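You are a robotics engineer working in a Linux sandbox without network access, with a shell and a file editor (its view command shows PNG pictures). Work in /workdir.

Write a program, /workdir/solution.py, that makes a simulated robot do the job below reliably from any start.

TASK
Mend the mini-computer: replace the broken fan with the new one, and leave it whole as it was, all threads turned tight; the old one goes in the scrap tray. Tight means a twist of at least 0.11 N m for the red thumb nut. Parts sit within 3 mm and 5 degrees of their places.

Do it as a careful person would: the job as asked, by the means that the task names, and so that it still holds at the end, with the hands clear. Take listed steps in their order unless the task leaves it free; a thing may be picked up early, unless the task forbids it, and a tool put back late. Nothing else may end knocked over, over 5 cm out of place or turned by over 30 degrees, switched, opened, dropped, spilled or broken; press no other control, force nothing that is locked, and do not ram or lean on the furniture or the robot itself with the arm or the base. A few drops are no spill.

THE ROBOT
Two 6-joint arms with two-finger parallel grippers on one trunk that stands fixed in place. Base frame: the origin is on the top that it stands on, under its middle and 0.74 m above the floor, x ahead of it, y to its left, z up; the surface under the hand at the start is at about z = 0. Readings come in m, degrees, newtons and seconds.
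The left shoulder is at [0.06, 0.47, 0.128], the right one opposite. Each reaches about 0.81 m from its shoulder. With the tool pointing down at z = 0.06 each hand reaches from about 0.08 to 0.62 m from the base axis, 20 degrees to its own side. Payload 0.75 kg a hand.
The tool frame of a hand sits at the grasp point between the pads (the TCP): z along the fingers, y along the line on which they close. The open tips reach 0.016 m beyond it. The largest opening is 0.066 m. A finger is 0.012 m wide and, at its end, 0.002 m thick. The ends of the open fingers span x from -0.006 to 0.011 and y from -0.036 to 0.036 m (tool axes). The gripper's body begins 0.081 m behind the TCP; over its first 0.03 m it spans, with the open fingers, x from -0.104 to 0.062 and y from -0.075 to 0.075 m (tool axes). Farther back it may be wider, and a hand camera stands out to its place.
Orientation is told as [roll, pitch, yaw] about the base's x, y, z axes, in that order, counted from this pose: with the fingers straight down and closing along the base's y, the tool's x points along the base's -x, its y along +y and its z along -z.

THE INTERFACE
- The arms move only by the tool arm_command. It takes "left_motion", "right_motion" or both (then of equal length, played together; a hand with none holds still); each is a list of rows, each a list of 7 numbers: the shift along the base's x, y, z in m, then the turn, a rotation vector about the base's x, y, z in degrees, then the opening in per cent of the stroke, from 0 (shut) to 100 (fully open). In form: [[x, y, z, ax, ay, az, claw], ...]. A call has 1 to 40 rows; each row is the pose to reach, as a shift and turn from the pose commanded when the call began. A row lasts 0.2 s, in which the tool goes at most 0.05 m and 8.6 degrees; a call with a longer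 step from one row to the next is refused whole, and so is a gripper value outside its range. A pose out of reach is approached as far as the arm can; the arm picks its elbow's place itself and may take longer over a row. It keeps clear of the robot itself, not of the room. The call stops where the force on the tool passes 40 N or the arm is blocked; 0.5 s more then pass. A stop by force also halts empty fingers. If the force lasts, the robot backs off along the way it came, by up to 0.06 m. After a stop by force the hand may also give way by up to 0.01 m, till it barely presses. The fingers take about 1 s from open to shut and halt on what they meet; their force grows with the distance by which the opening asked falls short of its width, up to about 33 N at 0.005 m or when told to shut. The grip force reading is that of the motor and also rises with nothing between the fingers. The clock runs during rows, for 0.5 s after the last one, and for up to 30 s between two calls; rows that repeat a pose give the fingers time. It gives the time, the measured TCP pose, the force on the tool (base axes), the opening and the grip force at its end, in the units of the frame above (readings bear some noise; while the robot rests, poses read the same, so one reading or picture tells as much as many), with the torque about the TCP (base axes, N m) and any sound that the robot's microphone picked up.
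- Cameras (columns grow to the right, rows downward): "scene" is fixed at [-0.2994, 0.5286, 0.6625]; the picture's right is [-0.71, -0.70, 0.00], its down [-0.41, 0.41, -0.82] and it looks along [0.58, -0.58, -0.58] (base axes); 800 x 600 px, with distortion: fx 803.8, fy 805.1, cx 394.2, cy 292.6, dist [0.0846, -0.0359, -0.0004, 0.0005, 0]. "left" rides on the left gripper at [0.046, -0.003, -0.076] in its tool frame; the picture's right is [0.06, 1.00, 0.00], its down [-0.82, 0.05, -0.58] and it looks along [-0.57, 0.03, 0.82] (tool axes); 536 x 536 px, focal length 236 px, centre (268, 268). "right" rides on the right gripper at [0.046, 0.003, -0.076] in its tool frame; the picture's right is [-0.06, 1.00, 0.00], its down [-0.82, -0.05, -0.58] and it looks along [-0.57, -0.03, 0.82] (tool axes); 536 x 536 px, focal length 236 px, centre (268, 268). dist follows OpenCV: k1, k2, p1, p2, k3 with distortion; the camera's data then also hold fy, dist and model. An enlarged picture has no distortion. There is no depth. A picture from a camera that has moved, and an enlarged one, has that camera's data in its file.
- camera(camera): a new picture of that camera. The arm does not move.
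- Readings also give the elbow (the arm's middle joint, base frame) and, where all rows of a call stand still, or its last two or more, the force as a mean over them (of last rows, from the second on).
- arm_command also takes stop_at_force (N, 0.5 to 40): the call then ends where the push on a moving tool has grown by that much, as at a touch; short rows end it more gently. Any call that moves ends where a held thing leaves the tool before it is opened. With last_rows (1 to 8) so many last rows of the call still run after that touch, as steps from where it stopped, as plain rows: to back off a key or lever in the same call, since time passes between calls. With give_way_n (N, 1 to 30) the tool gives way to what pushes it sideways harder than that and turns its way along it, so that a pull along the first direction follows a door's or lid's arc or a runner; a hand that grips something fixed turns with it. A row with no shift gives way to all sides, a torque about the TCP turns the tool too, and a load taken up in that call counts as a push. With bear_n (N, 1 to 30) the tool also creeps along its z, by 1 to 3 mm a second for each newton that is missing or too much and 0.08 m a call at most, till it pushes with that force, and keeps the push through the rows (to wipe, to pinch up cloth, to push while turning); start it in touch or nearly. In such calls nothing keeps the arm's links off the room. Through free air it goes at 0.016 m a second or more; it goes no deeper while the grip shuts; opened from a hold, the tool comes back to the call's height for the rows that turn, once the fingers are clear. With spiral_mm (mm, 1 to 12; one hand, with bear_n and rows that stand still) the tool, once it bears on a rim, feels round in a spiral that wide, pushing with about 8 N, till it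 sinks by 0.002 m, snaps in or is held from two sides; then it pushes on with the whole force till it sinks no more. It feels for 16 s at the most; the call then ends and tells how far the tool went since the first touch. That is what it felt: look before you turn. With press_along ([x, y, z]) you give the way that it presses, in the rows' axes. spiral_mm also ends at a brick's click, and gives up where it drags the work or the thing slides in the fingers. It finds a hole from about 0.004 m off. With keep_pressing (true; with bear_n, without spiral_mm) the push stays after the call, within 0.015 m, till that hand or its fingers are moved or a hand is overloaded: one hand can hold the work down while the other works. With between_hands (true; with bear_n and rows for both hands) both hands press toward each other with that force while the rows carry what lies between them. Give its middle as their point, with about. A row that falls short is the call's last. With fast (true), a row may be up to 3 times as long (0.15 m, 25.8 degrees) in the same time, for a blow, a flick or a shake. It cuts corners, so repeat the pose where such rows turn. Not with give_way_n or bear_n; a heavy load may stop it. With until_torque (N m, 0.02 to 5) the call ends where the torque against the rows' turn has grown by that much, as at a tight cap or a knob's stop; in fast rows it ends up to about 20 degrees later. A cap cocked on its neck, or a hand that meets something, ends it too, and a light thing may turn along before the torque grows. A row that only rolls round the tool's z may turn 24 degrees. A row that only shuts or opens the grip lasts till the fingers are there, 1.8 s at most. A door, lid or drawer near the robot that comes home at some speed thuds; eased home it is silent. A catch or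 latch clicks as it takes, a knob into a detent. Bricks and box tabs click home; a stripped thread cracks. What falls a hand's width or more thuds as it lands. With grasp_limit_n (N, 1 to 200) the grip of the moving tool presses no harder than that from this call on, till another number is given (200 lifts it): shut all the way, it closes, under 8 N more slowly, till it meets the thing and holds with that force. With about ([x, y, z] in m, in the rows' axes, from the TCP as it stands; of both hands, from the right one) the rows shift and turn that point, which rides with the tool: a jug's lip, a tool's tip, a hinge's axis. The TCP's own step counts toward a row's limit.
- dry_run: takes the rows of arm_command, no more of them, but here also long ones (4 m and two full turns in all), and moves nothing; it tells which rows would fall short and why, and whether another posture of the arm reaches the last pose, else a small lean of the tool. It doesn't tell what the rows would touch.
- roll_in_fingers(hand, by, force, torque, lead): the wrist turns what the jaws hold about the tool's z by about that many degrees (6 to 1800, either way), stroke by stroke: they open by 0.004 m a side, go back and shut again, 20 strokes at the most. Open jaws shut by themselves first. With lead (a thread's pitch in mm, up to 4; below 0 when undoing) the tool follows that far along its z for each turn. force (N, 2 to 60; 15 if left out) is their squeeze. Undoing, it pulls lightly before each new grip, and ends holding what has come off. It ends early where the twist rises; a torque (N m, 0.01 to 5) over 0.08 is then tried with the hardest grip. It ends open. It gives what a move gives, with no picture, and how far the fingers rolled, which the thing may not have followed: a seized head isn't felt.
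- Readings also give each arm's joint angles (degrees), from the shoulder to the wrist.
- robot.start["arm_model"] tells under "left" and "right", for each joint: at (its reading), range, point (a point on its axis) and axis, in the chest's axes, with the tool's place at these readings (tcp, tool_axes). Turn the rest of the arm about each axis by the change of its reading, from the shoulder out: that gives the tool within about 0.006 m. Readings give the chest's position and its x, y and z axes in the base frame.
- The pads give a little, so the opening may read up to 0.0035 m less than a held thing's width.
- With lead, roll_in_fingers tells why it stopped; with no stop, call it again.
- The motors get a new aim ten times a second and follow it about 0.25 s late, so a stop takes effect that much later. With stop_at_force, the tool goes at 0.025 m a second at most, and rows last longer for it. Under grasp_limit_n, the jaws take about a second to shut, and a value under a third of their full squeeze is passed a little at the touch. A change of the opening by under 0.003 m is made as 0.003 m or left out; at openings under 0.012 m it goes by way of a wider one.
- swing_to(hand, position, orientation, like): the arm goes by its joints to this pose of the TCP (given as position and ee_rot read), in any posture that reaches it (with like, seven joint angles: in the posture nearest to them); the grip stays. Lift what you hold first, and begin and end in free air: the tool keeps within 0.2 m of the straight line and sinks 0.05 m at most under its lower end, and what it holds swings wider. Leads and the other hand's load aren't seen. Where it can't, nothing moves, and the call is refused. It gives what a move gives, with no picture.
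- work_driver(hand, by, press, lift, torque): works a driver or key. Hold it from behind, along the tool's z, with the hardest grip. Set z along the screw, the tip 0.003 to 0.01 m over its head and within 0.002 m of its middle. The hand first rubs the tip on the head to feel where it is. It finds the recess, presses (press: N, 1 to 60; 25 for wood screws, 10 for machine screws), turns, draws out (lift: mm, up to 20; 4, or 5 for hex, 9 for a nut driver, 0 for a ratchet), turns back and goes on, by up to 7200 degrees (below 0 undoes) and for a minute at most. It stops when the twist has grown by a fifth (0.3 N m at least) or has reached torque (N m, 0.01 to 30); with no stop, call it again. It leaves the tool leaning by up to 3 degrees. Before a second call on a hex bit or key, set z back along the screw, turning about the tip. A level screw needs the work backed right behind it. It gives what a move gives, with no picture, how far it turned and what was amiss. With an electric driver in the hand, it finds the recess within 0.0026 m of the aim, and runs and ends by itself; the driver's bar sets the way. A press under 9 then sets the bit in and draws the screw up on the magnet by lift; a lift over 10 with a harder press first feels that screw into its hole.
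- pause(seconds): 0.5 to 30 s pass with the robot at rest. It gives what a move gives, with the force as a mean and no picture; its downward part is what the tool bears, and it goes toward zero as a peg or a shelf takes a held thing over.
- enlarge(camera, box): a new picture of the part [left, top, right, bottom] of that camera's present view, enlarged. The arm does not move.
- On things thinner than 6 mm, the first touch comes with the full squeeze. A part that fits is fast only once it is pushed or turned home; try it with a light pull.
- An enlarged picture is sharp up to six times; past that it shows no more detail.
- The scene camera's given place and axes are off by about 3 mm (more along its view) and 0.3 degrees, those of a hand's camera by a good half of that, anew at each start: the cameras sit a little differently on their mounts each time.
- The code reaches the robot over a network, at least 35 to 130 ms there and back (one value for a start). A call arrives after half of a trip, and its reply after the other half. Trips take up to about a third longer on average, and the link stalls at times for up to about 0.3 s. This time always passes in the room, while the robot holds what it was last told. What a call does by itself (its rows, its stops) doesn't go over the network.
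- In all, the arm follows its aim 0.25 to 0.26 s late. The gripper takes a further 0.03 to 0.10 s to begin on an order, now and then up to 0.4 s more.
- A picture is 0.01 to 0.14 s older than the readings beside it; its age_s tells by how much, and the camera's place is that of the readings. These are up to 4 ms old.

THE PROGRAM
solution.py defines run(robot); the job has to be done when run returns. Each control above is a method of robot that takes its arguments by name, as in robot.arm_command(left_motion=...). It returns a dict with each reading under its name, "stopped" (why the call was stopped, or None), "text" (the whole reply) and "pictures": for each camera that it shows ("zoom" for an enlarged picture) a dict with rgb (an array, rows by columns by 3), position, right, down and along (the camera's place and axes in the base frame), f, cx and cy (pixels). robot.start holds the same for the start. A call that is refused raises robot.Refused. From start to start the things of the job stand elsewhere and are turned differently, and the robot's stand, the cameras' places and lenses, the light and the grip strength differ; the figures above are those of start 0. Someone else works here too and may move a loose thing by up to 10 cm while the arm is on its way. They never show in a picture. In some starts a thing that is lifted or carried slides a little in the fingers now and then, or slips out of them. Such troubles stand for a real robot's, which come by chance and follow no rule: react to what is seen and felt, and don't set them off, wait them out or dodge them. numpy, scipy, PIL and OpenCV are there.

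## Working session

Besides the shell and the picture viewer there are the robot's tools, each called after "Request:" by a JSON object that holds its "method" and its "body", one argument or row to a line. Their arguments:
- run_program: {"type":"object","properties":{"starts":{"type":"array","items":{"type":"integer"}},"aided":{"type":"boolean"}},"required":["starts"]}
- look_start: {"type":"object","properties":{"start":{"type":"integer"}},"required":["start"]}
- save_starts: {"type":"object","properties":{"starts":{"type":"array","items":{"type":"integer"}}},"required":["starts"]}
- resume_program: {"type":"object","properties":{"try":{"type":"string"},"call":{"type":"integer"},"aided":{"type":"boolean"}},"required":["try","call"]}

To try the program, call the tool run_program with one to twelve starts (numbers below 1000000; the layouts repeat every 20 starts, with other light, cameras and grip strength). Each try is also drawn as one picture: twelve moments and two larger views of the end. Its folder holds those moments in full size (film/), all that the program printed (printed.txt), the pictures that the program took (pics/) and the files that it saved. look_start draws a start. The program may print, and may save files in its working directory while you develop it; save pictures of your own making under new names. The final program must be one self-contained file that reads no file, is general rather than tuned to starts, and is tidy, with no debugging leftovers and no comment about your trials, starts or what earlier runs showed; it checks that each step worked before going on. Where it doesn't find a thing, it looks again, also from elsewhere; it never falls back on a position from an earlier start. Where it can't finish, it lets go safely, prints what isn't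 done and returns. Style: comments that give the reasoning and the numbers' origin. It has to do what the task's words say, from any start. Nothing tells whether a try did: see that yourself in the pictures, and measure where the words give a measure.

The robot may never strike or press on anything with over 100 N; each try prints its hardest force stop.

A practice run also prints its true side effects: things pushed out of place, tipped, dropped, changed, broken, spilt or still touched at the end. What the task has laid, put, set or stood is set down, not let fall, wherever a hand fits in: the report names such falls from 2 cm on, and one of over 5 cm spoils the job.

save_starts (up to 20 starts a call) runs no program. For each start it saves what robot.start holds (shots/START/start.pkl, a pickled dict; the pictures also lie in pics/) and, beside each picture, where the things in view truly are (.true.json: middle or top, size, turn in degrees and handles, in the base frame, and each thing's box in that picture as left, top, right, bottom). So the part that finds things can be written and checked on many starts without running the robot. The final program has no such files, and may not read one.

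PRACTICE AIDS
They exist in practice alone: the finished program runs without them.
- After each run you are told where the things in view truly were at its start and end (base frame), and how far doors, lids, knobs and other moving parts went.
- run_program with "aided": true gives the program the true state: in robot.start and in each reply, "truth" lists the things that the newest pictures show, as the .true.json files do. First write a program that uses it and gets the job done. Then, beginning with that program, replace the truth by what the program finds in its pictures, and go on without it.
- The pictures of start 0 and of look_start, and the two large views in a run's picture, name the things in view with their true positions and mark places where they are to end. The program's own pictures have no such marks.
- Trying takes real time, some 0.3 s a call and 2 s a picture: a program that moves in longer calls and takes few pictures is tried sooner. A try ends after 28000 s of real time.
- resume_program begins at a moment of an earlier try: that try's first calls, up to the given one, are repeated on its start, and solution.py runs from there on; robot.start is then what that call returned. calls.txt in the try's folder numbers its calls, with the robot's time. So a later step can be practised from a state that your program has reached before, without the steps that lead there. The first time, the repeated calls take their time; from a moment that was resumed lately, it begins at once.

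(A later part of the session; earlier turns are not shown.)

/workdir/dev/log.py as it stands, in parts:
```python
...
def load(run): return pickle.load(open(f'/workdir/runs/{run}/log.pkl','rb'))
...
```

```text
While tightening the first nut: the thumb nut slipped out of the fingers. n941
NOTED thumb nut c[336. 148.   5.] tilt 3 on None askew False | true [([1, 142, 7], 142.0, 0), ([337, 147, 7], -84.0, 0)] n958
The fan is replaced.
real 3722 s, fits 461 s

start 348: the program ran to its end; ended at 1761 s after 1245 calls; force stops 0; side effects: none; picture: runs/032_start348/film.png
truly, at the start (base frame, m): mini-computer middle [0.206, 0.099, 0.027], turned -94.0 degrees; air duct middle [0.206, 0.099, 0.041], turned -94.0 degrees; computer lid middle [0.206, 0.099, 0.051], turned -94.0 degrees; new fan middle [0.167, -0.115, 0.006], turned 160.0 degrees; red thumb nut middle [0.152, 0.16, 0.052], turned -94.0 degrees; red thumb nut middle [0.26, 0.037, 0.052], turned -94.0 degrees; broken fan middle [0.206, 0.099, 0.03], turned -94.0 degrees; scrap tray top [0.29, -0.205, 0.004], turned -23.0 degrees; scrap tray middle [0.29, -0.205, 0.013], turned -23.0 degrees; repair leaflet middle [0.568, -0.074, 0.133], turned -83.0 degrees; hard drive middle [0.305, -0.384, 0.058], turned -90.0 degrees; server fan middle [0.405, -0.403, 0.048], turned -90.0 degrees; hard drive middle [0.305, -0.428, 0.058], turned -90.0 degrees
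truly, at the end (base frame, m): mini-computer middle [0.204, 0.105, 0.027], turned -95.0 degrees; air duct middle [0.204, 0.105, 0.041], turned -95.0 degrees; computer lid middle [0.205, 0.106, 0.051], turned -95.0 degrees; new fan middle [0.204, 0.105, 0.03], turned 175.0 degrees; red thumb nut middle [0.151, 0.168, 0.052], turned 73.0 degrees; red thumb nut middle [0.257, 0.043, 0.052], turned 131.0 degrees; broken fan middle [0.293, -0.204, 0.01], turned -24.0 degrees; scrap tray top [0.291, -0.204, 0.004], turned -23.0 degrees; hard drive middle [0.305, -0.428, 0.058], turned -90.0 degrees; hard drive middle [0.305, -0.384, 0.058], turned -90.0 degrees; hard drive middle [0.305, -0.472, 0.058], turned -90.0 degrees; hard drive middle [0.305, -0.516, 0.058], turned -90.0 degrees; controller card middle [0.211, -0.45, 0.037], turned -90.0 degrees; server fan middle [0.405, -0.403, 0.048], turned -90.0 degrees; dust screen middle [0.405, -0.497, 0.056], turned -90.0 degrees; drive holder middle [0.317, -0.45, 0.012], turned -90.0 degrees
DROP thumb nut at [257.  45.  71.] n300
While taking off the second nut: the thumb nut slipped out of the fingers. n301
NOTED thumb nut c[253.  54.  58.] tilt 91 on None askew True | true [([71, 156, 7], -106.0, 0), ([259, 59, 53], 34.0, 90)] n321
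NOTED thumb nut c[357. 112.  10.] tilt 90 on None askew True | true [([71, 156, 7], -106.0, 0), ([362, 112, 8], 174.0, 90)] n364
NOTED thumb nut c[364.  98.   3.] tilt 0 on None askew False | true [([71, 156, 7], -106.0, 0), ([367, 100, 7], 107.0, 0)] n415
DROP broken fan at [268. -75.  57.] n542
While scrapping the broken fan: the broken fan slipped out of the fingers. n543
NOTED broken fan c[266. -69.   5.] tilt 0 on None askew False | true [([268, -83, 6], -45.0, 0)] n561
While fitting the new fan: the left hand can't get at the new fan. n594
DROP new fan at [ 174. -178.   23.] n627
While fitting the new fan: the new fan slipped out of the fingers. n628
NOTED new fan c[ 177. -177.    1.] tilt 2 on None askew False | true [([178, -192, 6], 149.0, 0)] n646
The fan is replaced.
real 3631 s, fits 586 s

start 349: the program ran to its end; ended at 548 s after 413 calls; force stops 0; side effects: none; picture: runs/032_start349/film.png
truly, at the start (base frame, m): mini-computer middle [0.304, 0.112, 0.027], turned -128.0 degrees; air duct middle [0.304, 0.112, 0.041], turned -128.0 degrees; computer lid middle [0.304, 0.112, 0.051], turned -128.0 degrees; new fan middle [0.423, -0.15, 0.006], turned -113.0 degrees; red thumb nut middle [0.293, 0.194, 0.052], turned -128.0 degrees; red thumb nut middle [0.314, 0.031, 0.052], turned -128.0 degrees; broken fan middle [0.304, 0.112, 0.03], turned -128.0 degrees; scrap tray top [0.245, -0.204, 0.004], turned 94.0 degrees; scrap tray middle [0.245, -0.204, 0.013], turned 94.0 degrees; hard drive middle [0.355, -0.334, 0.058], turned -90.0 degrees; repair leaflet middle [0.633, -0.075, 0.133], turned -89.0 degrees; hard drive middle [0.355, -0.378, 0.058], turned -90.0 degrees; server fan middle [0.455, -0.353, 0.048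], turned -90.0 degrees; controller card middle [0.261, -0.4, 0.037], turned -90.0 degrees; hard drive middle [0.355, -0.422, 0.058], turned -90.0 degrees; drive holder middle [0.368, -0.4, 0.012], turned -90.0 degrees
truly, at the end (base frame, m): mini-computer middle [0.302, 0.114, 0.027], turned -128.0 degrees; air duct middle [0.156, 0.194, 0.009], turned -127.0 degrees; computer lid middle [0.381, 0.314, 0.009], turned -128.0 degrees; new fan middle [0.423, -0.15, 0.006], turned -113.0 degrees; red thumb nut middle [0.226, 0.245, 0.007], turned -148.0 degrees; red thumb nut middle [0.133, 0.128, 0.007], turned -170.0 degrees; broken fan middle [0.302, 0.114, 0.03], turned -128.0 degrees; scrap tray top [0.245, -0.204, 0.004], turned 94.0 degrees; hard drive middle [0.355, -0.422, 0.058], turned -90.0 degrees; hard drive middle [0.355, -0.466, 0.058], turned -90.0 degrees; hard drive middle [0.355, -0.378, 0.058], turned -90.0 degrees; controller card middle [0.261, -0.4, 0.037], turned -90.0 degrees; hard drive middle [0.355, -0.334, 0.058], turned -90.0 degrees; dust screen middle [0.455, -0.447, 0.056], turned -90.0 degrees; drive holder middle [0.368, -0.4, 0.012], turned -90.0 degrees; server fan middle [0.455, -0.353, 0.048], turned -90.0 degrees
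While taking off the lid: the lid slipped out of the fingers. n306
NOTED lid c[377. 317.   6.] tilt 0 on None askew False | true [([381, 314, 9], -128.0, 0)] n323
DROP air duct at [216. 151.  81.] n345
While taking off the air duct: the air duct slipped out of the fingers. n346
NOTED air duct c[152. 202.   8.] tilt 180 on None askew True | true [([156, 194, 9], -127.0, 180)] n359
While taking off the air duct: the right arm fell short of a pose. n370
While clearing up: the right arm fell short of a pose. n373
While clearing up: the right arm fell short of a pose. n376
While clearing up: the right arm fell short of a pose. n379
While clearing up: the right arm fell short of a pose. n382
While clearing up: the right arm fell short of a pose. n385
While clearing up: the right arm fell short of a pose. n388
While clearing up: the right arm fell short of a pose. n391
While clearing up: the right arm fell short of a pose. n394
While clearing up: the right arm fell short of a pose. n397
While clearing up: the right arm fell short of a pose. n400
While clearing up: the right arm fell short of a pose. n403
While clearing up: the right arm fell short of a pose. n406
While clearing up: the right arm fell short of a pose. n409
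Not done: taking off the air duct, scrapping the broken fan, fitting the new fan, fitting the air duct, fitting the lid, tightening the first nut, tightening the second nut.
real 1120 s, fits 179 s

start 350: the program ran to its end; ended at 1568 s after 1179 calls; force stops 0; side effects: none; picture: runs/032_start350/film.png
truly, at the start (base frame, m): mini-computer middle [0.264, 0.093, 0.027], turned -174.0 degrees; air duct middle [0.264, 0.093, 0.041], turned -174.0 degrees; computer lid middle [0.264, 0.093, 0.051], turned -174.0 degrees; new fan middle [0.17, -0.137, 0.006], turned -142.0 degrees; red thumb nut middle [0.316, 0.156, 0.052], turned -174.0 degrees; red thumb nut middle [0.212, 0.029, 0.052], turned -174.0 degrees; broken fan middle [0.264, 0.093, 0.03], turned -174.0 degrees; scrap tray top [0.363, -0.058, 0.004], turned -84.0 degrees; scrap tray middle [0.363, -0.058, 0.013], turned -84.0 degrees; hard drive middle [0.355, -0.234, 0.058], turned -90.0 degrees; repair leaflet middle [0.613, 0.164, 0.133], turned -98.0 degrees; hard drive middle [0.355, -0.278, 0.058], turned -90.0 degrees; server fan middle [0.455, -0.253, 0.048], turned -90.0 degrees; controller card middle [0.261, -0.3, 0.037], turned -90.0 degrees; hard drive middle [0.355, -0.322, 0.058], turned -90.0 degrees; drive holder middle [0.368, -0.3, 0.012], turned -90.0 degrees
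truly, at the end (base frame, m): mini-computer middle [0.261, 0.097, 0.027], turned -174.0 degrees; air duct middle [0.261, 0.097, 0.041], turned -174.0 degrees; computer lid middle [0.261, 0.097, 0.051], turned -174.0 degrees; new fan middle [0.261, 0.097, 0.03], turned -84.0 degrees; red thumb nut middle [0.312, 0.161, 0.052], turned 163.0 degrees; red thumb nut middle [0.209, 0.034, 0.052], turned 27.0 degrees; broken fan middle [0.365, -0.056, 0.01], turned 97.0 degrees; scrap tray top [0.363, -0.058, 0.004], turned -84.0 degrees; hard drive middle [0.355, -0.366, 0.058], turned -90.0 degrees; hard drive middle [0.355, -0.322, 0.058], turned -90.0 degrees; hard drive middle [0.355, -0.278, 0.058], turned -90.0 degrees; controller card middle [0.261, -0.3, 0.037], turned -90.0 degrees; drive comb middle [0.25, -0.475, 0.008], turned -90.0 degrees; server frame middle [0.38, -0.505, 0.068], turned -90.0 degrees; dust screen middle [0.455, -0.347, 0.056], turned -90.0 degrees; hard drive middle [0.355, -0.234, 0.058], turned -90.0 degrees
DROP broken fan at [137.  -1.  56.] n439
While scrapping the broken fan: the broken fan slipped out of the fingers. n440
NOTED broken fan c[129.   7.   7.] tilt 1 on None askew False | true [([130, -2, 6], -174.0, 0)] n457
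DROP broken fan at [364. -57.  57.] n480
While scrapping the broken fan: the broken fan slipped out of the fingers. n481
NOTED broken fan c[367. -49.   9.] tilt 1 on scrap tray askew False | true [([365, -56, 10], 97.0, 0)] n500
DROP new fan at [139.  -6.  13.] n526
While fitting the new fan: the new fan slipped out of the fingers. n527
NOTED new fan c[141. -20.   7.] tilt 1 on None askew False | true [([143, -14, 6], -84.0, 0)] n544
DROP air duct at [248. 267.  65.] n641
While fitting the air duct: the air duct slipped out of the fingers. n642
NOTED air duct c[261. 270.  10.] tilt 1 on None askew False | true [([241, 262, 9], -172.0, 0)] n658
The fan is replaced.
real 3227 s, fits 507 s

start 360: the program ran to its end; ended at 1382 s after 1021 calls; force stops 0; side effects: none; picture: runs/032_start360/film.png
truly, at the start (base frame, m): mini-computer middle [0.187, 0.07, 0.027], turned -62.0 degrees; air duct middle [0.187, 0.07, 0.041], turned -62.0 degrees; computer lid middle [0.187, 0.07, 0.051], turned -62.0 degrees; new fan middle [0.384, 0.017, 0.006], turned 65.0 degrees; red thumb nut middle [0.109, 0.094, 0.052], turned -62.0 degrees; red thumb nut middle [0.265, 0.045, 0.052], turned -62.0 degrees; broken fan middle [0.187, 0.07, 0.03], turned -62.0 degrees; scrap tray top [0.27, -0.114, 0.004], turned 88.0 degrees; hard drive middle [0.355, -0.234, 0.058], turned -90.0 degrees; scrap tray middle [0.27, -0.114, 0.013], turned 88.0 degrees; hard drive middle [0.355, -0.278, 0.058], turned -90.0 degrees; server fan middle [0.455, -0.253, 0.048], turned -90.0 degrees; hard drive middle [0.355, -0.322, 0.058], turned -90.0 degrees; controller card middle [0.261, -0.3, 0.037], turned -90.0 degrees; drive holder middle [0.368, -0.3, 0.012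], turned -90.0 degrees; repair leaflet middle [0.59, 0.056, 0.133], turned -92.0 degrees
truly, at the end (base frame, m): mini-computer middle [0.185, 0.076, 0.027], turned -62.0 degrees; air duct middle [0.186, 0.076, 0.041], turned -62.0 degrees; computer lid middle [0.185, 0.076, 0.051], turned -62.0 degrees; new fan middle [0.185, 0.076, 0.03], turned 28.0 degrees; red thumb nut middle [0.107, 0.1, 0.052], turned 69.0 degrees; red thumb nut middle [0.264, 0.052, 0.052], turned -135.0 degrees; broken fan middle [0.271, -0.113, 0.01], turned -92.0 degrees; scrap tray top [0.271, -0.114, 0.004], turned 88.0 degrees; hard drive middle [0.355, -0.366, 0.058], turned -90.0 degrees; hard drive middle [0.355, -0.322, 0.058], turned -90.0 degrees; controller card middle [0.261, -0.3, 0.037], turned -90.0 degrees; hard drive middle [0.355, -0.278, 0.058], turned -90.0 degrees; drive comb middle [0.25, -0.475, 0.008], turned -90.0 degrees; server frame middle [0.38, -0.505, 0.068], turned -90.0 degrees; dust screen middle [0.455, -0.347, 0.056], turned -90.0 degrees; hard drive middle [0.355, -0.234, 0.058], turned -90.0 degrees
DROP thumb nut at [ 27. 139.  78.] n292
While taking off the second nut: the thumb nut slipped out of the fingers. n293
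NOTED thumb nut c[ 24. 143.   1.] tilt 1 on None askew False | true [([28, 140, 7], -85.0, 0), ([336, 130, 7], -146.0, 0)] n309
DROP air duct at [187.  70.  62.] n364
While taking off the air duct: the air duct slipped out of the fingers. n365
NOTED air duct c[192.  66.  42.] tilt 5 on None askew True | true [([188, 69, 42], -62.0, 5)] n381
DROP broken fan at [192.  70.  54.] n438
While scrapping the broken fan: the broken fan slipped out of the fingers. n439
NOTED broken fan c[190.  70.  32.] tilt 1 on case askew False | true [([186, 73, 31], -61.0, 0)] n456
DROP new fan at [384.  15.  25.] n515
While fitting the new fan: the new fan slipped out of the fingers. n516
NOTED new fan c[383.  15.   5.] tilt 1 on None askew False | true [([387, 16, 6], 62.0, 0)] n533
The fan is replaced.
real 2881 s, fits 401 s

start 361: the program ran to its end; ended at 1487 s after 1025 calls; force stops 0; side effects: none; picture: runs/032_start361/film.png
truly, at the start (base frame, m): mini-computer middle [0.319, 0.28, 0.027], turned -56.0 degrees; air duct middle [0.319, 0.28, 0.041], turned -56.0 degrees; computer lid middle [0.319, 0.28, 0.051], turned -56.0 degrees; new fan middle [0.293, 0.008, 0.006], turned -80.0 degrees; red thumb nut middle [0.238, 0.296, 0.052], turned -56.0 degrees; red thumb nut middle [0.399, 0.265, 0.052], turned -56.0 degrees; broken fan middle [0.319, 0.28, 0.03], turned -56.0 degrees; scrap tray top [0.413, 0.046, 0.004], turned -47.0 degrees; hard drive middle [0.355, -0.134, 0.058], turned -90.0 degrees; hard drive middle [0.355, -0.178, 0.058], turned -90.0 degrees; scrap tray middle [0.413, 0.046, 0.013], turned -47.0 degrees; controller card middle [0.261, -0.2, 0.037], turned -90.0 degrees; hard drive middle [0.355, -0.222, 0.058],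 turned -90.0 degrees; server fan middle [0.455, -0.153, 0.048], turned -90.0 degrees; drive holder middle [0.368, -0.2, 0.012], turned -90.0 degrees; hard drive middle [0.355, -0.266, 0.058], turned -90.0 degrees
truly, at the end (base frame, m): mini-computer middle [0.315, 0.284, 0.027], turned -58.0 degrees; air duct middle [0.315, 0.283, 0.041], turned -58.0 degrees; computer lid middle [0.315, 0.284, 0.051], turned -58.0 degrees; new fan middle [0.315, 0.284, 0.03], turned -58.0 degrees; red thumb nut middle [0.235, 0.302, 0.052], turned -63.0 degrees; red thumb nut middle [0.395, 0.265, 0.052], turned -113.0 degrees; broken fan middle [0.413, 0.045, 0.01], turned -138.0 degrees; scrap tray top [0.413, 0.046, 0.004], turned -47.0 degrees; server frame middle [0.38, -0.405, 0.068], turned -90.0 degrees; drive comb middle [0.25, -0.375, 0.008], turned -90.0 degrees; hard drive middle [0.355, -0.266, 0.058], turned -90.0 degrees; hard drive middle [0.355, -0.222, 0.058], turned -90.0 degrees; front panel middle [0.412, -0.615, 0.064], turned -90.0 degrees; controller card middle [0.261, -0.2, 0.037], turned -90.0 degrees; dust screen middle [0.455, -0.247, 0.056], turned -90.0 degrees; vented panel middle [0.449, -0.615, 0.064], turned -90.0 degrees
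DROP thumb nut at [205. 267.  72.] n278
While taking off the second nut: the thumb nut slipped out of the fingers. n279
NOTED thumb nut c[187. 123.   2.] tilt 176 on None askew True | true [([187, 129, 7], 56.0, 180), ([452, 193, 7], 170.0, 0)] n305
NOTED thumb nut c[192. 115.   7.] tilt 91 on None askew True | true [([197, 119, 8], 87.0, 90), ([452, 193, 7], 170.0, 0)] n353
NOTED thumb nut c[197. 116.   7.] tilt 2 on None askew False | true [([198, 125, 7], 98.0, 0), ([452, 193, 7], 170.0, 0)] n405
DROP air duct at [306. 475.  35.] n460
While taking off the air duct: the air duct slipped out of the fingers. n461
NOTED air duct c[310. 465.   7.] tilt 3 on None askew False | true [([307, 473, 9], -56.0, 0)] n477
DROP broken fan at [315. 278.  66.] n492
While scrapping the broken fan: the broken fan slipped out of the fingers. n493
NOTED broken fan c[318. 286.  33.] tilt 7 on None askew True | true [([327, 288, 32], -57.0, 6)] n509
DROP new fan at [326.  89.  72.] n562
While fitting the new fan: the new fan slipped out of the fingers. n563
NOTED new fan c[331.  88.   7.] tilt 0 on None askew False | true [([330, 93, 6], -73.0, 0)] n580
The fan is replaced.
real 3093 s, fits 516 s

start 362: the program ran to its end; ended at 1485 s after 1111 calls; force stops 0; side effects: none; picture: runs/032_start362/film.png
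truly, at the start (base frame, m): mini-computer middle [0.345, 0.019, 0.027], turned -68.0 degrees; air duct middle [0.345, 0.019, 0.041], turned -68.0 degrees; computer lid middle [0.345, 0.019, 0.051], turned -68.0 degrees; new fan middle [0.312, -0.158, 0.006], turned -97.0 degrees; red thumb nut middle [0.27, 0.05, 0.052], turned -68.0 degrees; red thumb nut middle [0.421, -0.013, 0.052], turned -68.0 degrees; broken fan middle [0.345, 0.019, 0.03], turned -68.0 degrees; scrap tray top [0.156, -0.14, 0.004], turned 60.0 degrees; hard drive middle [0.305, -0.334, 0.058], turned -90.0 degrees; hard drive middle [0.305, -0.378, 0.058], turned -90.0 degrees; scrap tray middle [0.156, -0.14, 0.013], turned 60.0 degrees; server fan middle [0.405, -0.353, 0.048], turned -90.0 degrees; repair leaflet middle [0.568, -0.062, 0.133], turned -94.0 degrees; hard drive middle [0.305, -0.422, 0.058], turned -90.0 degrees; controller card middle [0.211, -0.4, 0.037], turned -90.0 degrees; drive holder middle [0.318, -0.4, 0.012], turned -90.0 degrees
truly, at the end (base frame, m): mini-computer middle [0.354, 0.023, 0.027], turned -69.0 degrees; air duct middle [0.355, 0.023, 0.041], turned -69.0 degrees; computer lid middle [0.353, 0.024, 0.051], turned -69.0 degrees; new fan middle [0.354, 0.023, 0.03], turned -159.0 degrees; red thumb nut middle [0.279, 0.057, 0.052], turned 113.0 degrees; red thumb nut middle [0.429, -0.01, 0.052], turned 123.0 degrees; broken fan middle [0.156, -0.138, 0.01], turned 60.0 degrees; scrap tray top [0.157, -0.137, 0.004], turned 60.0 degrees; hard drive middle [0.305, -0.422, 0.058], turned -90.0 degrees; hard drive middle [0.305, -0.466, 0.058], turned -90.0 degrees; hard drive middle [0.305, -0.378, 0.058], turned -90.0 degrees; hard drive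 middle [0.305, -0.334, 0.058], turned -90.0 degrees; dust screen middle [0.405, -0.447, 0.056], turned -90.0 degrees; controller card middle [0.211, -0.4, 0.037], turned -90.0 degrees; server fan middle [0.405, -0.353, 0.048], turned -90.0 degrees; drive holder middle [0.318, -0.4, 0.012], turned -90.0 degrees
DROP thumb nut at [241.  27.  71.] n321
While taking off the second nut: the thumb nut slipped out of the fingers. n322
NOTED thumb nut c[243.  33.  53.] tilt 1 on None askew True | true [([240, 27, 57], -64.0, 0), ([399, -125, 7], -113.0, 0)] n346
DROP new fan at [314. -18.  62.] n522
While fitting the new fan: the new fan slipped out of the fingers. n523
NOTED new fan c[323. -12.  31.] tilt 7 on None askew True | true [([312, -11, 31], -163.0, 0)] n540
The fan is replaced.
real 3225 s, fits 336 s

start 364: the program ran to its end; ended at 2366 s after 1618 calls; force stops 0; side effects: none; picture: runs/032_start364/film.png
truly, at the start (base frame, m): mini-computer middle [0.191, -0.054, 0.027], turned -111.0 degrees; air duct middle [0.191, -0.054, 0.041], turned -111.0 degrees; computer lid middle [0.191, -0.054, 0.051], turned -111.0 degrees; new fan middle [0.296, -0.205, 0.006], turned 66.0 degrees; red thumb nut middle [0.158, 0.021, 0.052], turned -111.0 degrees; red thumb nut middle [0.225, -0.129, 0.052], turned -111.0 degrees; broken fan middle [0.191, -0.054, 0.03], turned -111.0 degrees; scrap tray top [0.38, -0.023, 0.004], turned -35.0 degrees; scrap tray middle [0.38, -0.023, 0.013], turned -35.0 degrees; hard drive middle [0.355, -0.334, 0.058], turned -90.0 degrees; hard drive middle [0.355, -0.378, 0.058], turned -90.0 degrees; repair leaflet middle [0.598, -0.037, 0.133], turned -87.0 degrees; server fan middle [0.455,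 -0.353, 0.048], turned -90.0 degrees; controller card middle [0.261, -0.4, 0.037], turned -90.0 degrees; hard drive middle [0.355, -0.422, 0.058], turned -90.0 degrees; drive holder middle [0.367, -0.4, 0.012], turned -90.0 degrees
truly, at the end (base frame, m): mini-computer middle [0.191, -0.058, 0.027], turned -116.0 degrees; air duct middle [0.191, -0.059, 0.041], turned -116.0 degrees; computer lid middle [0.192, -0.058, 0.051], turned -116.0 degrees; new fan middle [0.191, -0.058, 0.03], turned 64.0 degrees; red thumb nut middle [0.164, 0.019, 0.052], turned -137.0 degrees; red thumb nut middle [0.218, -0.136, 0.052], turned 8.0 degrees; broken fan middle [0.38, -0.022, 0.01], turned -125.0 degrees; scrap tray top [0.38, -0.023, 0.004], turned -36.0 degrees; hard drive middle [0.355, -0.422, 0.058], turned -90.0 degrees; hard drive middle [0.355, -0.466, 0.058], turned -90.0 degrees; hard drive middle [0.355, -0.378, 0.058], turned -90.0 degrees; controller card middle [0.261, -0.4, 0.037], turned -90.0 degrees; hard drive middle [0.355, -0.334, 0.058], turned -90.0 degrees; dust screen middle [0.455, -0.447, 0.056], turned -90.0 degrees; drive holder middle [0.367, -0.4, 0.012], turned -90.0 degrees; server fan middle [0.455, -0.353, 0.048], turned -90.0 degrees
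DROP thumb nut at [157.  19.  71.] n190
While taking off the first nut: the thumb nut slipped out of the fingers. n191
NOTED thumb nut c[155.  23.  55.] tilt 1 on case askew False | true [([158, 21, 57], -76.0, 0), ([225, -129, 52], -111.0, 0)] n211
While taking off the first nut: the left arm was stopped (stopped in row 7 (left hand): the held thing left the tool; the commanded pose is now the measured one). n233
While taking off the first nut: a nut doesn't come off. n495
DROP lid at [192. -60.  68.] n726
While taking off the lid: the lid slipped out of the fingers. n727
NOTED lid c[190. -57.  50.] tilt 0 on case askew False | true [([192, -57, 51], -113.0, 0)] n743
DROP air duct at [191. -57.  47.] n811
While taking off the air duct: the air duct slipped out of the fingers. n812
NOTED air duct c[191. -56.  41.] tilt 0 on case askew False | true [([193, -57, 41], -113.0, 0)] n828
DROP broken fan at [293. -26.  69.] n887
While scrapping the broken fan: the broken fan slipped out of the fingers. n888
NOTED broken fan c[302. -70.   7.] tilt 179 on None askew True | true [([303, -73, 6], 108.0, 180)] n909
NOTED broken fan c[ 106. -160.   23.] tilt 90 on None askew True | true [([102, -170, 25], 72.0, 90)] n968
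NOTED broken fan c[  43. -167.    6.] tilt 1 on None askew False | true [([40, -162, 6], 157.0, 0)] n1017
The fan is replaced.
real 4345 s, fits 717 s

start 366: the program ran to its end; ended at 1638 s after 1177 calls; force stops 0; side effects: none; picture: runs/032_start366/film.png
truly, at the start (base frame, m): mini-computer middle [0.33, 0.088, 0.027], turned -100.0 degrees; air duct middle [0.33, 0.088, 0.041], turned -100.0 degrees; computer lid middle [0.33, 0.088, 0.051], turned -100.0 degrees; new fan middle [0.222, -0.069, 0.006], turned 21.0 degrees; red thumb nut middle [0.283, 0.156, 0.052], turned -100.0 degrees; red thumb nut middle [0.376, 0.021, 0.052], turned -100.0 degrees; broken fan middle [0.33, 0.088, 0.03], turned -100.0 degrees; scrap tray top [0.377, -0.108, 0.004], turned -98.0 degrees; scrap tray middle [0.377, -0.108, 0.013], turned -98.0 degrees; hard drive middle [0.355, -0.234, 0.058], turned -90.0 degrees; hard drive middle [0.355, -0.278, 0.058], turned -90.0 degrees; server fan middle [0.455, -0.253, 0.048], turned -90.0 degrees; hard drive middle [0.355, -0.322, 0.058], turned -90.0 degrees; controller card middle [0.261, -0.3, 0.037], turned -90.0 degrees; drive holder middle [0.368, -0.3, 0.012], turned -90.0 degrees; hard drive middle [0.355, -0.366, 0.058], turned -90.0 degrees
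truly, at the end (base frame, m): mini-computer middle [0.327, 0.088, 0.027], turned -97.0 degrees; air duct middle [0.328, 0.087, 0.041], turned -97.0 degrees; computer lid middle [0.327, 0.088, 0.051], turned -97.0 degrees; new fan middle [0.327, 0.088, 0.03], turned -7.0 degrees; red thumb nut middle [0.277, 0.152, 0.052], turned -1.0 degrees; red thumb nut middle [0.378, 0.023, 0.052], turned 37.0 degrees; broken fan middle [0.376, -0.109, 0.01], turned 82.0 degrees; scrap tray top [0.377, -0.108, 0.004], turned -98.0 degrees; hard drive middle [0.355, -0.366, 0.058], turned -90.0 degrees; hard drive middle [0.355, -0.322, 0.058], turned -90.0 degrees; controller card middle [0.261, -0.3, 0.037], turned -90.0 degrees; hard drive middle [0.355, -0.278, 0.058], turned -90.0 degrees; drive comb middle [0.25, -0.475, 0.008], turned -90.0 degrees; server frame middle [0.38, -0.505, 0.068], turned -90.0 degrees; dust screen middle [0.455, -0.347, 0.056], turned -90.0 degrees; hard drive middle [0.355, -0.234, 0.058], turned -90.0 degrees
DROP thumb nut at [370.  20.  70.] n266
While taking off the second nut: the thumb nut slipped out of the fingers. n267
NOTED thumb nut c[373.  18.  53.] tilt 1 on case askew False | true [([302, 232, 7], -139.0, 0), ([374, 22, 57], -98.0, 0)] n287
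While taking off the second nut: the left arm was stopped (stopped in row 7 (left hand): the held thing left the tool; the commanded pose is now the measured one). n308
While taking off the second nut: a loose nut rose with the hand. n384
DROP air duct at [324.  83.  59.] n455
While taking off the air duct: the air duct slipped out of the fingers. n456
NOTED air duct c[326.  85.  43.] tilt 5 on None askew True | true [([332, 86, 42], -96.0, 5)] n472
DROP new fan at [218. -70.   8.] n601
While fitting the new fan: the new fan slipped out of the fingers. n602
NOTED new fan c[216. -71.   6.] tilt 0 on None askew False | true [([224, -69, 6], 21.0, 0)] n618
DROP air duct at [291. 114.  76.] n684
While fitting the air duct: the air duct slipped out of the fingers. n685
NOTED air duct c[287. 115.  49.] tilt 6 on None askew True | true [([292, 118, 48], -96.0, 6)] n702
The fan is replaced.
real 3492 s, fits 477 s

start 369: the program ran to its end; ended at 1527 s after 1126 calls; force stops 0; side effects: none; picture: runs/032_start369/film.png
truly, at the start (base frame, m): mini-computer middle [0.304, 0.112, 0.027], turned -128.0 degrees; air duct middle [0.304, 0.112, 0.041], turned -128.0 degrees; computer lid middle [0.304, 0.112, 0.051], turned -128.0 degrees; new fan middle [0.423, -0.15, 0.006], turned -113.0 degrees; red thumb nut middle [0.293, 0.194, 0.052], turned -128.0 degrees; red thumb nut middle [0.314, 0.031, 0.052], turned -128.0 degrees; broken fan middle [0.304, 0.112, 0.03], turned -128.0 degrees; scrap tray top [0.245, -0.204, 0.004], turned 94.0 degrees; scrap tray middle [0.245, -0.204, 0.013], turned 94.0 degrees; hard drive middle [0.355, -0.334, 0.058], turned -90.0 degrees; repair leaflet middle [0.633, -0.075, 0.133], turned -89.0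 degrees; hard drive middle [0.355, -0.378, 0.058], turned -90.0 degrees; server fan middle [0.455, -0.353, 0.048], turned -90.0 degrees; hard drive middle [0.355, -0.422, 0.058], turned -90.0 degrees; controller card middle [0.261, -0.4, 0.037], turned -90.0 degrees; drive holder middle [0.368, -0.4, 0.012], turned -90.0 degrees
truly, at the end (base frame, m): mini-computer middle [0.299, 0.11, 0.027], turned -120.0 degrees; air duct middle [0.299, 0.11, 0.041], turned -120.0 degrees; computer lid middle [0.3, 0.11, 0.051], turned -120.0 degrees; new fan middle [0.299, 0.11, 0.03], turned -120.0 degrees; red thumb nut middle [0.279, 0.19, 0.052], turned -52.0 degrees; red thumb nut middle [0.32, 0.031, 0.052], turned 1.0 degrees; broken fan middle [0.244, -0.203, 0.01], turned 94.0 degrees; scrap tray top [0.245, -0.204, 0.004], turned 94.0 degrees; hard drive middle [0.355, -0.422, 0.058], turned -90.0 degrees; hard drive middle [0.355, -0.466, 0.058], turned -90.0 degrees; hard drive middle [0.355, -0.378, 0.058], turned -90.0 degrees; controller card middle [0.261, -0.4, 0.037], turned -90.0 degrees; hard drive middle [0.355, -0.334, 0.058], turned -90.0 degrees; dust screen middle [0.455, -0.447, 0.056], turned -90.0 degrees; drive holder middle [0.368, -0.4, 0.012], turned -90.0 degrees; server fan middle [0.455, -0.353, 0.048], turned -90.0 degrees
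DROP thumb nut at [313.  38.  68.] n276
While taking off the second nut: the thumb nut slipped out of the fingers. n277
NOTED thumb nut c[315.  41.  59.] tilt 1 on case askew False | true [([266, 282, 7], -170.0, 0), ([313, 33, 57], -102.0, 0)] n297
While taking off the second nut: the left arm was stopped (stopped in row 7 (left hand): the held thing left the tool; the commanded pose is now the measured one). n313
DROP broken fan at [301. 111.  42.] n441
While scrapping the broken fan: the broken fan slipped out of the fingers. n442
NOTED broken fan c[300. 116.  32.] tilt 0 on case askew False | true [([301, 108, 31], -123.0, 0)] n458
DROP broken fan at [167. -10.  36.] n511
While scrapping the broken fan: the broken fan slipped out of the fingers. n512
NOTED broken fan c[173.  -4.   7.] tilt 3 on None askew False | true [([169, -8, 6], -168.0, 0)] n529
DROP new fan at [315. -66.  16.] n587
While fitting the new fan: the new fan slipped out of the fingers. n588
NOTED new fan c[318. -64.   8.] tilt 1 on None askew False | true [([316, -66, 6], -115.0, 0)] n606
The fan is replaced.
real 3185 s, fits 403 s
```

```bash
cd /workdir; export OMP_NUM_THREADS=1 OPENBLAS_NUM_THREADS=1; cat > /tmp/t.py <<'EOF'
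import pickle,sys,numpy as np
np.set_printoptions(precision=3,suppress=True,linewidth=200)
L=pickle.load(open(sys.argv[1]+'/log.pkl','rb'));a,b=int(sys.argv[2]),int(sys.argv[3])
for e in L:
    if e['kind']=='call' and a<=e['n']<=b:
        r=e['r'];k=e['args']
        if e['control']=='arm_command':
            m=k.get('right_motion') or k.get('left_motion');k={'hand':'right' if 'right_motion' in k else 'left','rows':len(m),'last':np.round(m[-1],3).tolist()}
        print(e['n'],e['control'],e['where'],k)
        print('    R',r.get('right_joint angles'),r.get('right_position'),r.get('right_ee_rot'),r.get('stopped'),[t for t in e['text'] if t.strip()][:3])
    if e['kind']=='refused': print('refused',e['control'],e['args'],e['why'])
EOF
python3 /tmp/t.py runs/032_start343 1 16; echo; python3 /tmp/t.py runs/032_start349 360 378
```

```text
1 swing_to _run/look_around/_s/survey/go_home/travel/get_in_step {'hand': 'left', 'position': [0.3125999934048851, 0.2783999070529335, 0.3125999727387049], 'orientation': [0.5999990003984568, 0.6000007592605386, 8.751683388883167e-09], 'like': [37.251411927875694, -5.435000250093139, 0.0, 79.92031341140606, -0.09218924803028017, 106.38344623030878, 37.172135969597946]}
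    R [56.6, 54.8, 0.0, 9.1, 0.2, 120.4, 56.4] [0.3533, -0.0238, 0.185] [-3.5, 2.5, 0.2] None []
2 arm_command _run/look_around/_s/survey/go_home/travel/drive3 {'hand': 'left', 'rows': 5, 'last': [-0.001, 0.002, -0.12, -0.21, -0.556, -0.024, 100.0]}
    R [56.6, 55.4, 0.0, 6.9, 0.2, 121.1, 56.4] [0.3535, -0.0234, 0.1894] [-2.8, 2.0, 0.2] None []
3 arm_command _run/look_around/_s/survey/go_home/travel/drive3 {'hand': 'left', 'rows': 6, 'last': [-0.015, 0.143, 0.063, -0.869, -1.026, -0.001, 100.0]}
    R [56.6, 55.3, 0.0, 7.0, 0.2, 121.1, 56.4] [0.3535, -0.0235, 0.1898] [-2.8, 2.0, 0.2] None []
4 swing_to _run/look_around/_s/survey/go_home/travel/drive3/get_in_step {'hand': 'right', 'position': [0.33992039019453174, -0.04461096788989839, 0.21136870587538226], 'orientation': [-2.720098917817348, 1.9948483711820542, 0.17230690579495608], 'like': [56.6, 38.5, 0.0, 35.0, 0.2, 109.89999999999999, 56.4]}
    R [56.6, 56.1, 0.0, 2.0, 0.2, 126.7, 56.4] [0.3457, -0.035, 0.2056] [-3.8, 2.7, 0.2] None []
5 arm_command _run/look_around/_s/survey/go_home/travel/drive3 {'hand': 'right', 'rows': 5, 'last': [0.012, 0.021, -0.016, 2.905, -1.953, 0.179, 100.0]}
    R [56.6, 57.7, 0.0, 1.9, 0.1, 123.0, 56.4] [0.3539, -0.0229, 0.1896] [-2.2, 1.5, 0.3] None []
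6 swing_to _run/look_around/_s/survey/go_home/travel/get_in_step {'hand': 'right', 'position': [0.34344657537193607, -0.03913138932621357, 0.235070533699958], 'orientation': [2.060826061388011, -1.2912348805594154, 0.2068431346120448], 'like': [56.64379459839143, 35.84, 0.0, 35.0, 0.1, 106.75999999999999, 56.4]}
    R [56.6, 55.2, 0.0, 1.9, 0.0, 125.2, 56.4] [0.3482, -0.0324, 0.214] [-1.9, 1.2, 0.2] None []
7 swing_to _run/look_around/_s/survey/go_home/travel/drive3/get_in_step {'hand': 'right', 'position': [0.3366758443561457, -0.05002393047288349, 0.2569512905951775], 'orientation': [2.258733537100081, -1.535728615744671, 0.16898643292035412], 'like': [56.64379459839143, 33.34, 0.0, 35.0, 0.0, 108.96000000000001, 56.4]}
    R [56.6, 52.8, 0.0, 1.9, 0.1, 126.7, 56.4] [0.3433, -0.0398, 0.2353] [-1.2, 0.8, 0.2] None []
8 arm_command _run/look_around/_s/survey/go_home/travel/drive3 {'hand': 'right', 'rows': 8, 'last': [-0.019, -0.024, -0.044, -0.1, 0.444, 0.255, 100.0]}
    R [56.6, 53.0, 0.0, 1.7, 0.3, 126.3, 56.4] [0.3434, -0.0379, 0.2344] [-0.7, 0.8, 0.4] None []
9 swing_to _run/look_around/_s/survey/go_home/travel/drive3/get_in_step {'hand': 'right', 'position': [0.33092646996527103, -0.057235967591876484, 0.27692133907042826], 'orientation': [3.4197627830529256, -2.1380193668989644, 0.23133106736287928], 'like': [56.68327428395004, 31.02, 0.0, 35.0, 0.15155007572553636, 109.97999999999999, 56.4]}
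    R [56.6, 50.6, 0.0, 1.9, 0.3, 126.7, 56.4] [0.34, -0.0433, 0.2556] [0.8, -0.3, 0.4] None []
10 arm_command _run/look_around/_s/survey/go_home/travel/drive3 {'hand': 'right', 'rows': 16, 'last': [-0.043, -0.37, -0.03, -2.606, -3.667, -0.38, 100.0]}
    R [42.6, 44.4, 0.0, 1.7, 0.0, 126.8, 42.6] [0.4234, -0.1363, 0.3107] [4.8, -5.3, -0.3] stopped in row 16 (right hand): the arm was blocked; the commanded pose is now the measured one ['stops so far: 1', 'stopped in row 16 (right hand): the arm was blocked; the commanded pose is now the measured one']
11 swing_to _run/recover/_s/survey/go_home/travel/get_in_step {'hand': 'right', 'position': [0.4016811702840269, -0.1557528719495463, 0.3486973186994829], 'orientation': [8.180424450383638, -9.001498029813394, -0.6747498648108954], 'like': [42.68327428395004, 22.419999999999998, 0.0, 35.0, -0.14844992427446363, 110.47999999999999, 42.6]}
    R [42.6, 40.5, 0.0, 1.9, 0.0, 126.7, 42.6] [0.4137, -0.1453, 0.3426] [7.4, -8.0, -0.6] None ['stops so far: 1']
12 swing_to _run/recover/_s/survey/go_home/travel/drive3/get_in_step {'hand': 'right', 'position': [0.3902827433183915, -0.16626455121775868, 0.3788347810172846], 'orientation': [10.844140185043733, -11.754015536826047, -1.1547645309036858], 'like': [42.68327428395004, 18.64, 0.0, 35.0, -0.14844992427446363, 110.46000000000001, 42.6]}
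    R [42.5, 38.1, 0.0, 1.8, 0.0, 126.7, 42.6] [0.4069, -0.1518, 0.3631] [9.1, -9.8, -0.9] None ['stops so far: 1']
13 arm_command _run/recover/_s/survey/go_home/travel/drive3 {'hand': 'right', 'rows': 10, 'last': [0.016, 0.015, -0.167, -2.179, 2.001, 0.19, 100.0]}
    R [42.6, 44.0, 0.0, 1.3, -0.3, 123.1, 42.5] [0.4324, -0.1292, 0.3178] [7.7, -8.7, -0.8] stopped in row 10 (right hand): the arm was blocked; the commanded pose is now the measured one ['stops so far: 2', 'stopped in row 10 (right hand): the arm was blocked; the commanded pose is now the measured one']
14 swing_to _run/recover/_s/survey/go_home/travel/get_in_step {'hand': 'right', 'position': [0.41009633775351395, -0.14937007449455098, 0.35728503405905865], 'orientation': [11.129778403170175, -12.4559858143285, -1.2734862234257014], 'like': [42.68327428395004, 21.78, 0.0, 35.0, -0.4484499242744636, 106.61999999999999, 42.5]}
    R [42.6, 39.6, 0.0, 1.9, -0.3, 124.9, 42.5] [0.416, -0.1442, 0.3521] [9.1, -10.1, -1.1] None ['stops so far: 2']
15 swing_to _run/recover/_s/survey/go_home/travel/drive3/get_in_step {'hand': 'right', 'position': [0.39240965402684724, -0.16565806149454698, 0.3877651653973722], 'orientation': [12.56660484664592, -13.885378560922733, -1.6138786939996548], 'like': [42.68327428395004, 17.740000000000002, 0.0, 35.0, -0.4484499242744636, 108.66, 42.5]}
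    R [42.5, 37.0, 0.0, 1.8, -0.3, 126.7, 42.6] [0.4037, -0.1556, 0.3723] [9.8, -10.8, -1.2] None ['stops so far: 2']
16 arm_command _run/recover/_s/survey/go_home/travel/drive3 {'hand': 'right', 'rows': 11, 'last': [0.013, 0.014, -0.176, -0.779, 0.911, -0.011, 100.0]}
    R [42.6, 42.0, 0.0, 1.3, -0.3, 121.6, 42.6] [0.4311, -0.1305, 0.3363] [10.2, -11.2, -1.2] stopped in row 11 (right hand): the arm was blocked; the commanded pose is now the measured one ['stops so far: 3', 'stopped in row 11 (right hand): the arm was blocked; the commanded pose is now the measured one']

360 arm_command _run/remove/put_aside/_s/survey/go_home/travel/drive3 {'hand': 'left', 'rows': 2, 'last': [0.0, 0.003, 0.042, -1.258, -0.356, 0.22, 100.0]}
    R [11.0, -23.0, 0.0, 108.0, -0.2, 93.6, 11.2] [0.2974, -0.4246, 0.2541] [0.1, -1.6, -0.2] None []
361 arm_command _run/remove/put_aside/_s/survey/go_home/travel/drive3 {'hand': 'left', 'rows': 17, 'last': [0.159, 0.366, 0.046, 1.21, -3.869, -50.508, 100.0]}
    R [11.0, -23.0, 0.0, 108.0, -0.2, 93.6, 11.2] [0.2974, -0.4246, 0.2541] [0.1, -1.6, -0.2] None []
362 camera _run/remove/put_aside/_s/survey {'camera': 'scene'}
    R None None None None ['taken']
363 camera _run/remove/put_aside/_s/survey/<genexpr>/view {'camera': 'left'}
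    R None None None None ['taken']
364 camera _run/remove/put_aside/_s/survey/<genexpr>/view {'camera': 'right'}
    R None None None None ['taken']
365 arm_command _run/remove/put_aside/take/grip/approach/set_fingers {'hand': 'right', 'rows': 1, 'last': [0.0, 0.0, 0.0, 0.0, 0.0, 0.0, 100.0]}
    R [11.0, -23.0, 0.0, 108.0, -0.2, 93.6, 11.2] [0.2974, -0.4246, 0.2541] [0.1, -1.6, -0.2] None []
366 arm_command _run/remove/put_aside/take/grip/approach/travel/drive3 {'hand': 'right', 'rows': 27, 'last': [-0.03, 0.32, -0.048, -41.431, -25.032, 155.66, 100.0]}
    R [71.0, -2.8, 0.0, 104.0, -26.5, 59.5, -81.5] [0.2656, -0.1088, 0.2015] [-21.7, 23.0, 157.7] None []
367 arm_command _run/remove/put_aside/take/grip/approach/travel/drive3 {'hand': 'right', 'rows': 11, 'last': [-0.165, 0.117, -0.019, -14.02, -24.629, 63.477, 100.0]}
    R [95.1, 5.3, 0.0, 101.9, -36.8, 45.8, -119.6] [0.1036, 0.0082, 0.1815] [0.2, 40.9, -125.4] None []
368 arm_command _run/remove/put_aside/take/grip/approach/travel/drive3 {'hand': 'right', 'rows': 7, 'last': [0.018, 0.144, 0.008, 0.608, -0.166, -0.506, 100.0]}
    R [92.0, 33.8, 0.0, 57.6, -29.1, 56.9, -133.5] [0.1191, 0.1541, 0.1876] [0.3, 41.7, -125.2] None []
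369 arm_command _run/remove/put_aside/take/grip/approach/travel/drive3 {'hand': 'right', 'rows': 5, 'last': [-0.004, 0.001, -0.138, -0.169, -0.165, 0.524, 100.0]}
    R [92.2, 40.1, 0.0, 71.7, -40.1, 39.8, -117.4] [0.1179, 0.1563, 0.0595] [0.1, 42.2, -125.4] None []
370 swing_to _run/remove/put_aside/take/grip/approach/travel/drive3/get_in_step {'hand': 'right', 'position': [0.11698453226866226, 0.16066579826313254, 0.07437643153779497], 'orientation': [-0.7035759817294942, 43.689017801785404, -125.60421808502987], 'like': [92.35741714933022, 39.291403371707375, 0.0, 70.96356386554369, -40.50473579093716, 39.78507819846536, -117.50425297198734]}
    R [92.3, 40.1, 0.0, 71.7, -40.4, 39.8, -117.5] [0.1182, 0.1564, 0.0596] [0.5, 42.4, -124.9] None []
371 arm_command _run/recover/empty_hand/let_go/relax/drive3 {'hand': 'right', 'rows': 1, 'last': [0.0, 0.0, -0.003, -0.006, -0.363, 0.221, 100.0]}
    R [92.3, 40.1, 0.0, 71.7, -40.6, 39.8, -117.5] [0.1184, 0.1566, 0.06] [0.7, 42.5, -124.7] None []
372 arm_command _run/recover/empty_hand/let_go/drive3 {'hand': 'right', 'rows': 4, 'last': [-0.013, -0.018, 0.029, 0.19, -0.242, 0.047, 100.0]}
    R [92.4, 40.1, 0.0, 71.7, -40.6, 39.9, -117.5] [0.1174, 0.1566, 0.0599] [0.8, 42.5, -124.6] None []
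373 swing_to _run/recover/empty_hand/let_go/drive3/get_in_step {'hand': 'right', 'position': [0.11646758012043962, 0.16095590421134187, 0.07478433329440488], 'orientation': [0.016067348652652837, 43.995055753309494, -124.79394148413203], 'like': [92.51321458247354, 39.324591851916686, 0.0, 70.96767542332893, -41.14554763327084, 39.85308710578127, -117.4705455483523]}
    R [92.4, 40.1, 0.0, 71.6, -40.6, 39.9, -117.6] [0.1173, 0.1566, 0.0605] [0.8, 42.5, -124.5] None []
374 arm_command _run/recover/empty_hand/let_go/relax/drive3 {'hand': 'right', 'rows': 1, 'last': [-0.0, -0.0, -0.002, -0.001, -0.003, 0.1, 100.0]}
    R [92.4, 40.2, 0.0, 71.6, -41.0, 39.4, -117.3] [0.1173, 0.1583, 0.0616] [0.6, 43.0, -124.4] None []
375 arm_command _run/recover/empty_hand/let_go/drive3 {'hand': 'right', 'rows': 4, 'last': [-0.013, -0.017, 0.03, 0.688, -0.227, 0.222, 100.0]}
    R [92.5, 40.1, 0.0, 71.6, -41.2, 39.8, -117.1] [0.1169, 0.1577, 0.0617] [0.9, 42.9, -124.4] None []
376 swing_to _run/recover/empty_hand/let_go/drive3/get_in_step {'hand': 'right', 'position': [0.11595438650265358, 0.16200699509328587, 0.07661593653041385], 'orientation': [0.11522541864302088, 44.396112355936566, -124.60002286930028], 'like': [92.62090225862725, 39.30092624029598, 0.0, 70.83679128400556, -41.60738139567894, 39.819636048737635, -117.2427472083871]}
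    R [92.5, 40.1, 0.0, 71.5, -41.2, 39.9, -117.5] [0.1169, 0.1579, 0.0621] [1.1, 42.9, -124.0] None []
377 arm_command _run/recover/empty_hand/let_go/relax/drive3 {'hand': 'right', 'rows': 1, 'last': [0.0, 0.0, -0.003, -0.083, -0.13, 0.259, 100.0]}
    R [92.5, 40.2, 0.0, 71.5, -41.5, 39.6, -117.2] [0.1167, 0.1587, 0.0628] [1.0, 43.2, -124.1] None []
378 arm_command _run/recover/empty_hand/let_go/drive3 {'hand': 'right', 'rows': 4, 'last': [-0.013, -0.018, 0.029, 0.485, -0.163, -0.046, 100.0]}
    R [92.6, 40.2, 0.0, 71.6, -41.5, 39.8, -117.3] [0.1157, 0.158, 0.0621] [1.4, 43.1, -123.7] None []
```

```bash
cd /workdir; export OMP_NUM_THREADS=1 OPENBLAS_NUM_THREADS=1; sed -n 1,12p runs/032_start343/calls.txt | cut -c1-400; echo; sed -n 366,376p runs/032_start349/calls.txt | cut -c1-600; python3 dev/log.py runs/032_start349 359 372 | cut -c1-260; cat > /tmp/t2.py <<'EOF'
import pickle,sys,numpy as np
L=pickle.load(open('runs/032_start343/log.pkl','rb'))
st=[e for e in L if e['kind']=='init'][0]['start'];print(st['arm_model']['right']);print(st['text'] if 'text' in st else '')
EOF
python3 /tmp/t2.py | cut -c1-1500
```

```text
1 1.0 s swing_to
2 2.7 s arm_command
3 4.6 s arm_command
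4 5.9 s swing_to
5 7.5 s arm_command
6 8.5 s swing_to
7 9.4 s swing_to
8 11.6 s arm_command
9 13.0 s swing_to
10 17.3 s arm_command
11 18.8 s swing_to
12 19.7 s swing_to

366 498.3 s arm_command
367 501.1 s arm_command
368 503.0 s arm_command
369 504.6 s arm_command
370 505.4 s swing_to
371 506.1 s arm_command
372 506.9 s arm_command
373 507.6 s swing_to
374 508.4 s arm_command
375 509.1 s arm_command
376 509.9 s swing_to
{'at': [56.64, 52.49, 0.0, 11.08, 0.17, 119.14, 56.37], 'range': [[-175.0, 175.0], [-104.0, 70.0], [0.0, 0.0], [2.0, 178.0], [-175.0, 175.0], [-105.0, 126.0], [-175.0, 175.0]], 'point': [[0.06, -0.47, -0.048], [0.06, -0.47, 0.0], [0.06, -0.47, 0.0], [0.2108, -0.241, 0.1355], [0.3093, -0.0914, 0.2245], [0.3585, -0.0166, 0.269], [0.3556, -0.0206, 0.1644]], 'axis': [[0.0, 0.0, 1.0], [-0.8352, 0.5499, 0.0], [0.0, 0.0, 0.0], [-0.8352, 0.5499, 0.0], [0.4924, 0.7479, 0.4452], [-0.836, 0.5488, 0.0027], [-0.0282, -0.0379, -0.9989]], 'slides': [False, False, False, False, False, False, False], 'tcp': [0.353, -0.0242, 0.0695], 'tool_axes': [[-0.9996, -0.0048, 0.0276], [-0.0059, 0.9993, -0.0378], [-0.0274, -0.0379, -0.9989]]}
time_s: 0.0
left_position: [0.3126, 0.2784, 0.3126]
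left_ee_rot: [0.6, 0.6, 0.0]
left_ft_force: [0.0, 0.2, 0.5]
left_torque: [0.0, -0.04, -0.03]
left_grip_width: 0.066
left_finger_force: 0.1
left_joint angles: [37.2, -5.4, 0.0, 79.9, -0.1, 106.3, 37.1]
left_elbow: [0.085, 0.4511, 0.4321]
right_position: [0.3529, -0.0239, 0.1972]
right_ee_rot: [-2.2, 1.6, 0.3]
right_ft_force: [1.2, 0.8, -1.2]
right_torque: [-0.09, 0.05, 0.03]
right_grip_width: 0.066
right_finger_force: 0.0
right_joint angles: [56.6, 52.5, 0.0, 11.1, 0.2, 119.1, 56.4]
right_elbow: [0.211, -0.2411, 0.2631]
chest position: [0.0001, 0.0, 0.1278]
chest axes: [[1.0, 0.0004, 0.0], [-0.0004, 1.0, 0.0], [0.0, 0.0, 1.0]]Traceback (most recent call last):
  File "/workdir/dev/log.py", line 9, in <module>
    a=[x for x in sys.argv[1:] if x[0]!='-'];L=load(a[0]);lo=int(a[1]) if len(a)>1 else 0;hi=int(a[2]) if len(a)>2 else 10**6;n=0;last=None
                                               ~~~~^^^^^^
  File "/workdir/dev/log.py", line 5, in load
    def load(run): return pickle.load(open(f'/workdir/runs/{run}/log.pkl','rb'))
                                      ~~~~^^^^^^^^^^^^^^^^^^^^^^^^^^^^^^^^^^^^^
FileNotFoundError: [Errno 2] No such file or directory: '/workdir/runs/runs/032_start349/log.pkl'
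```

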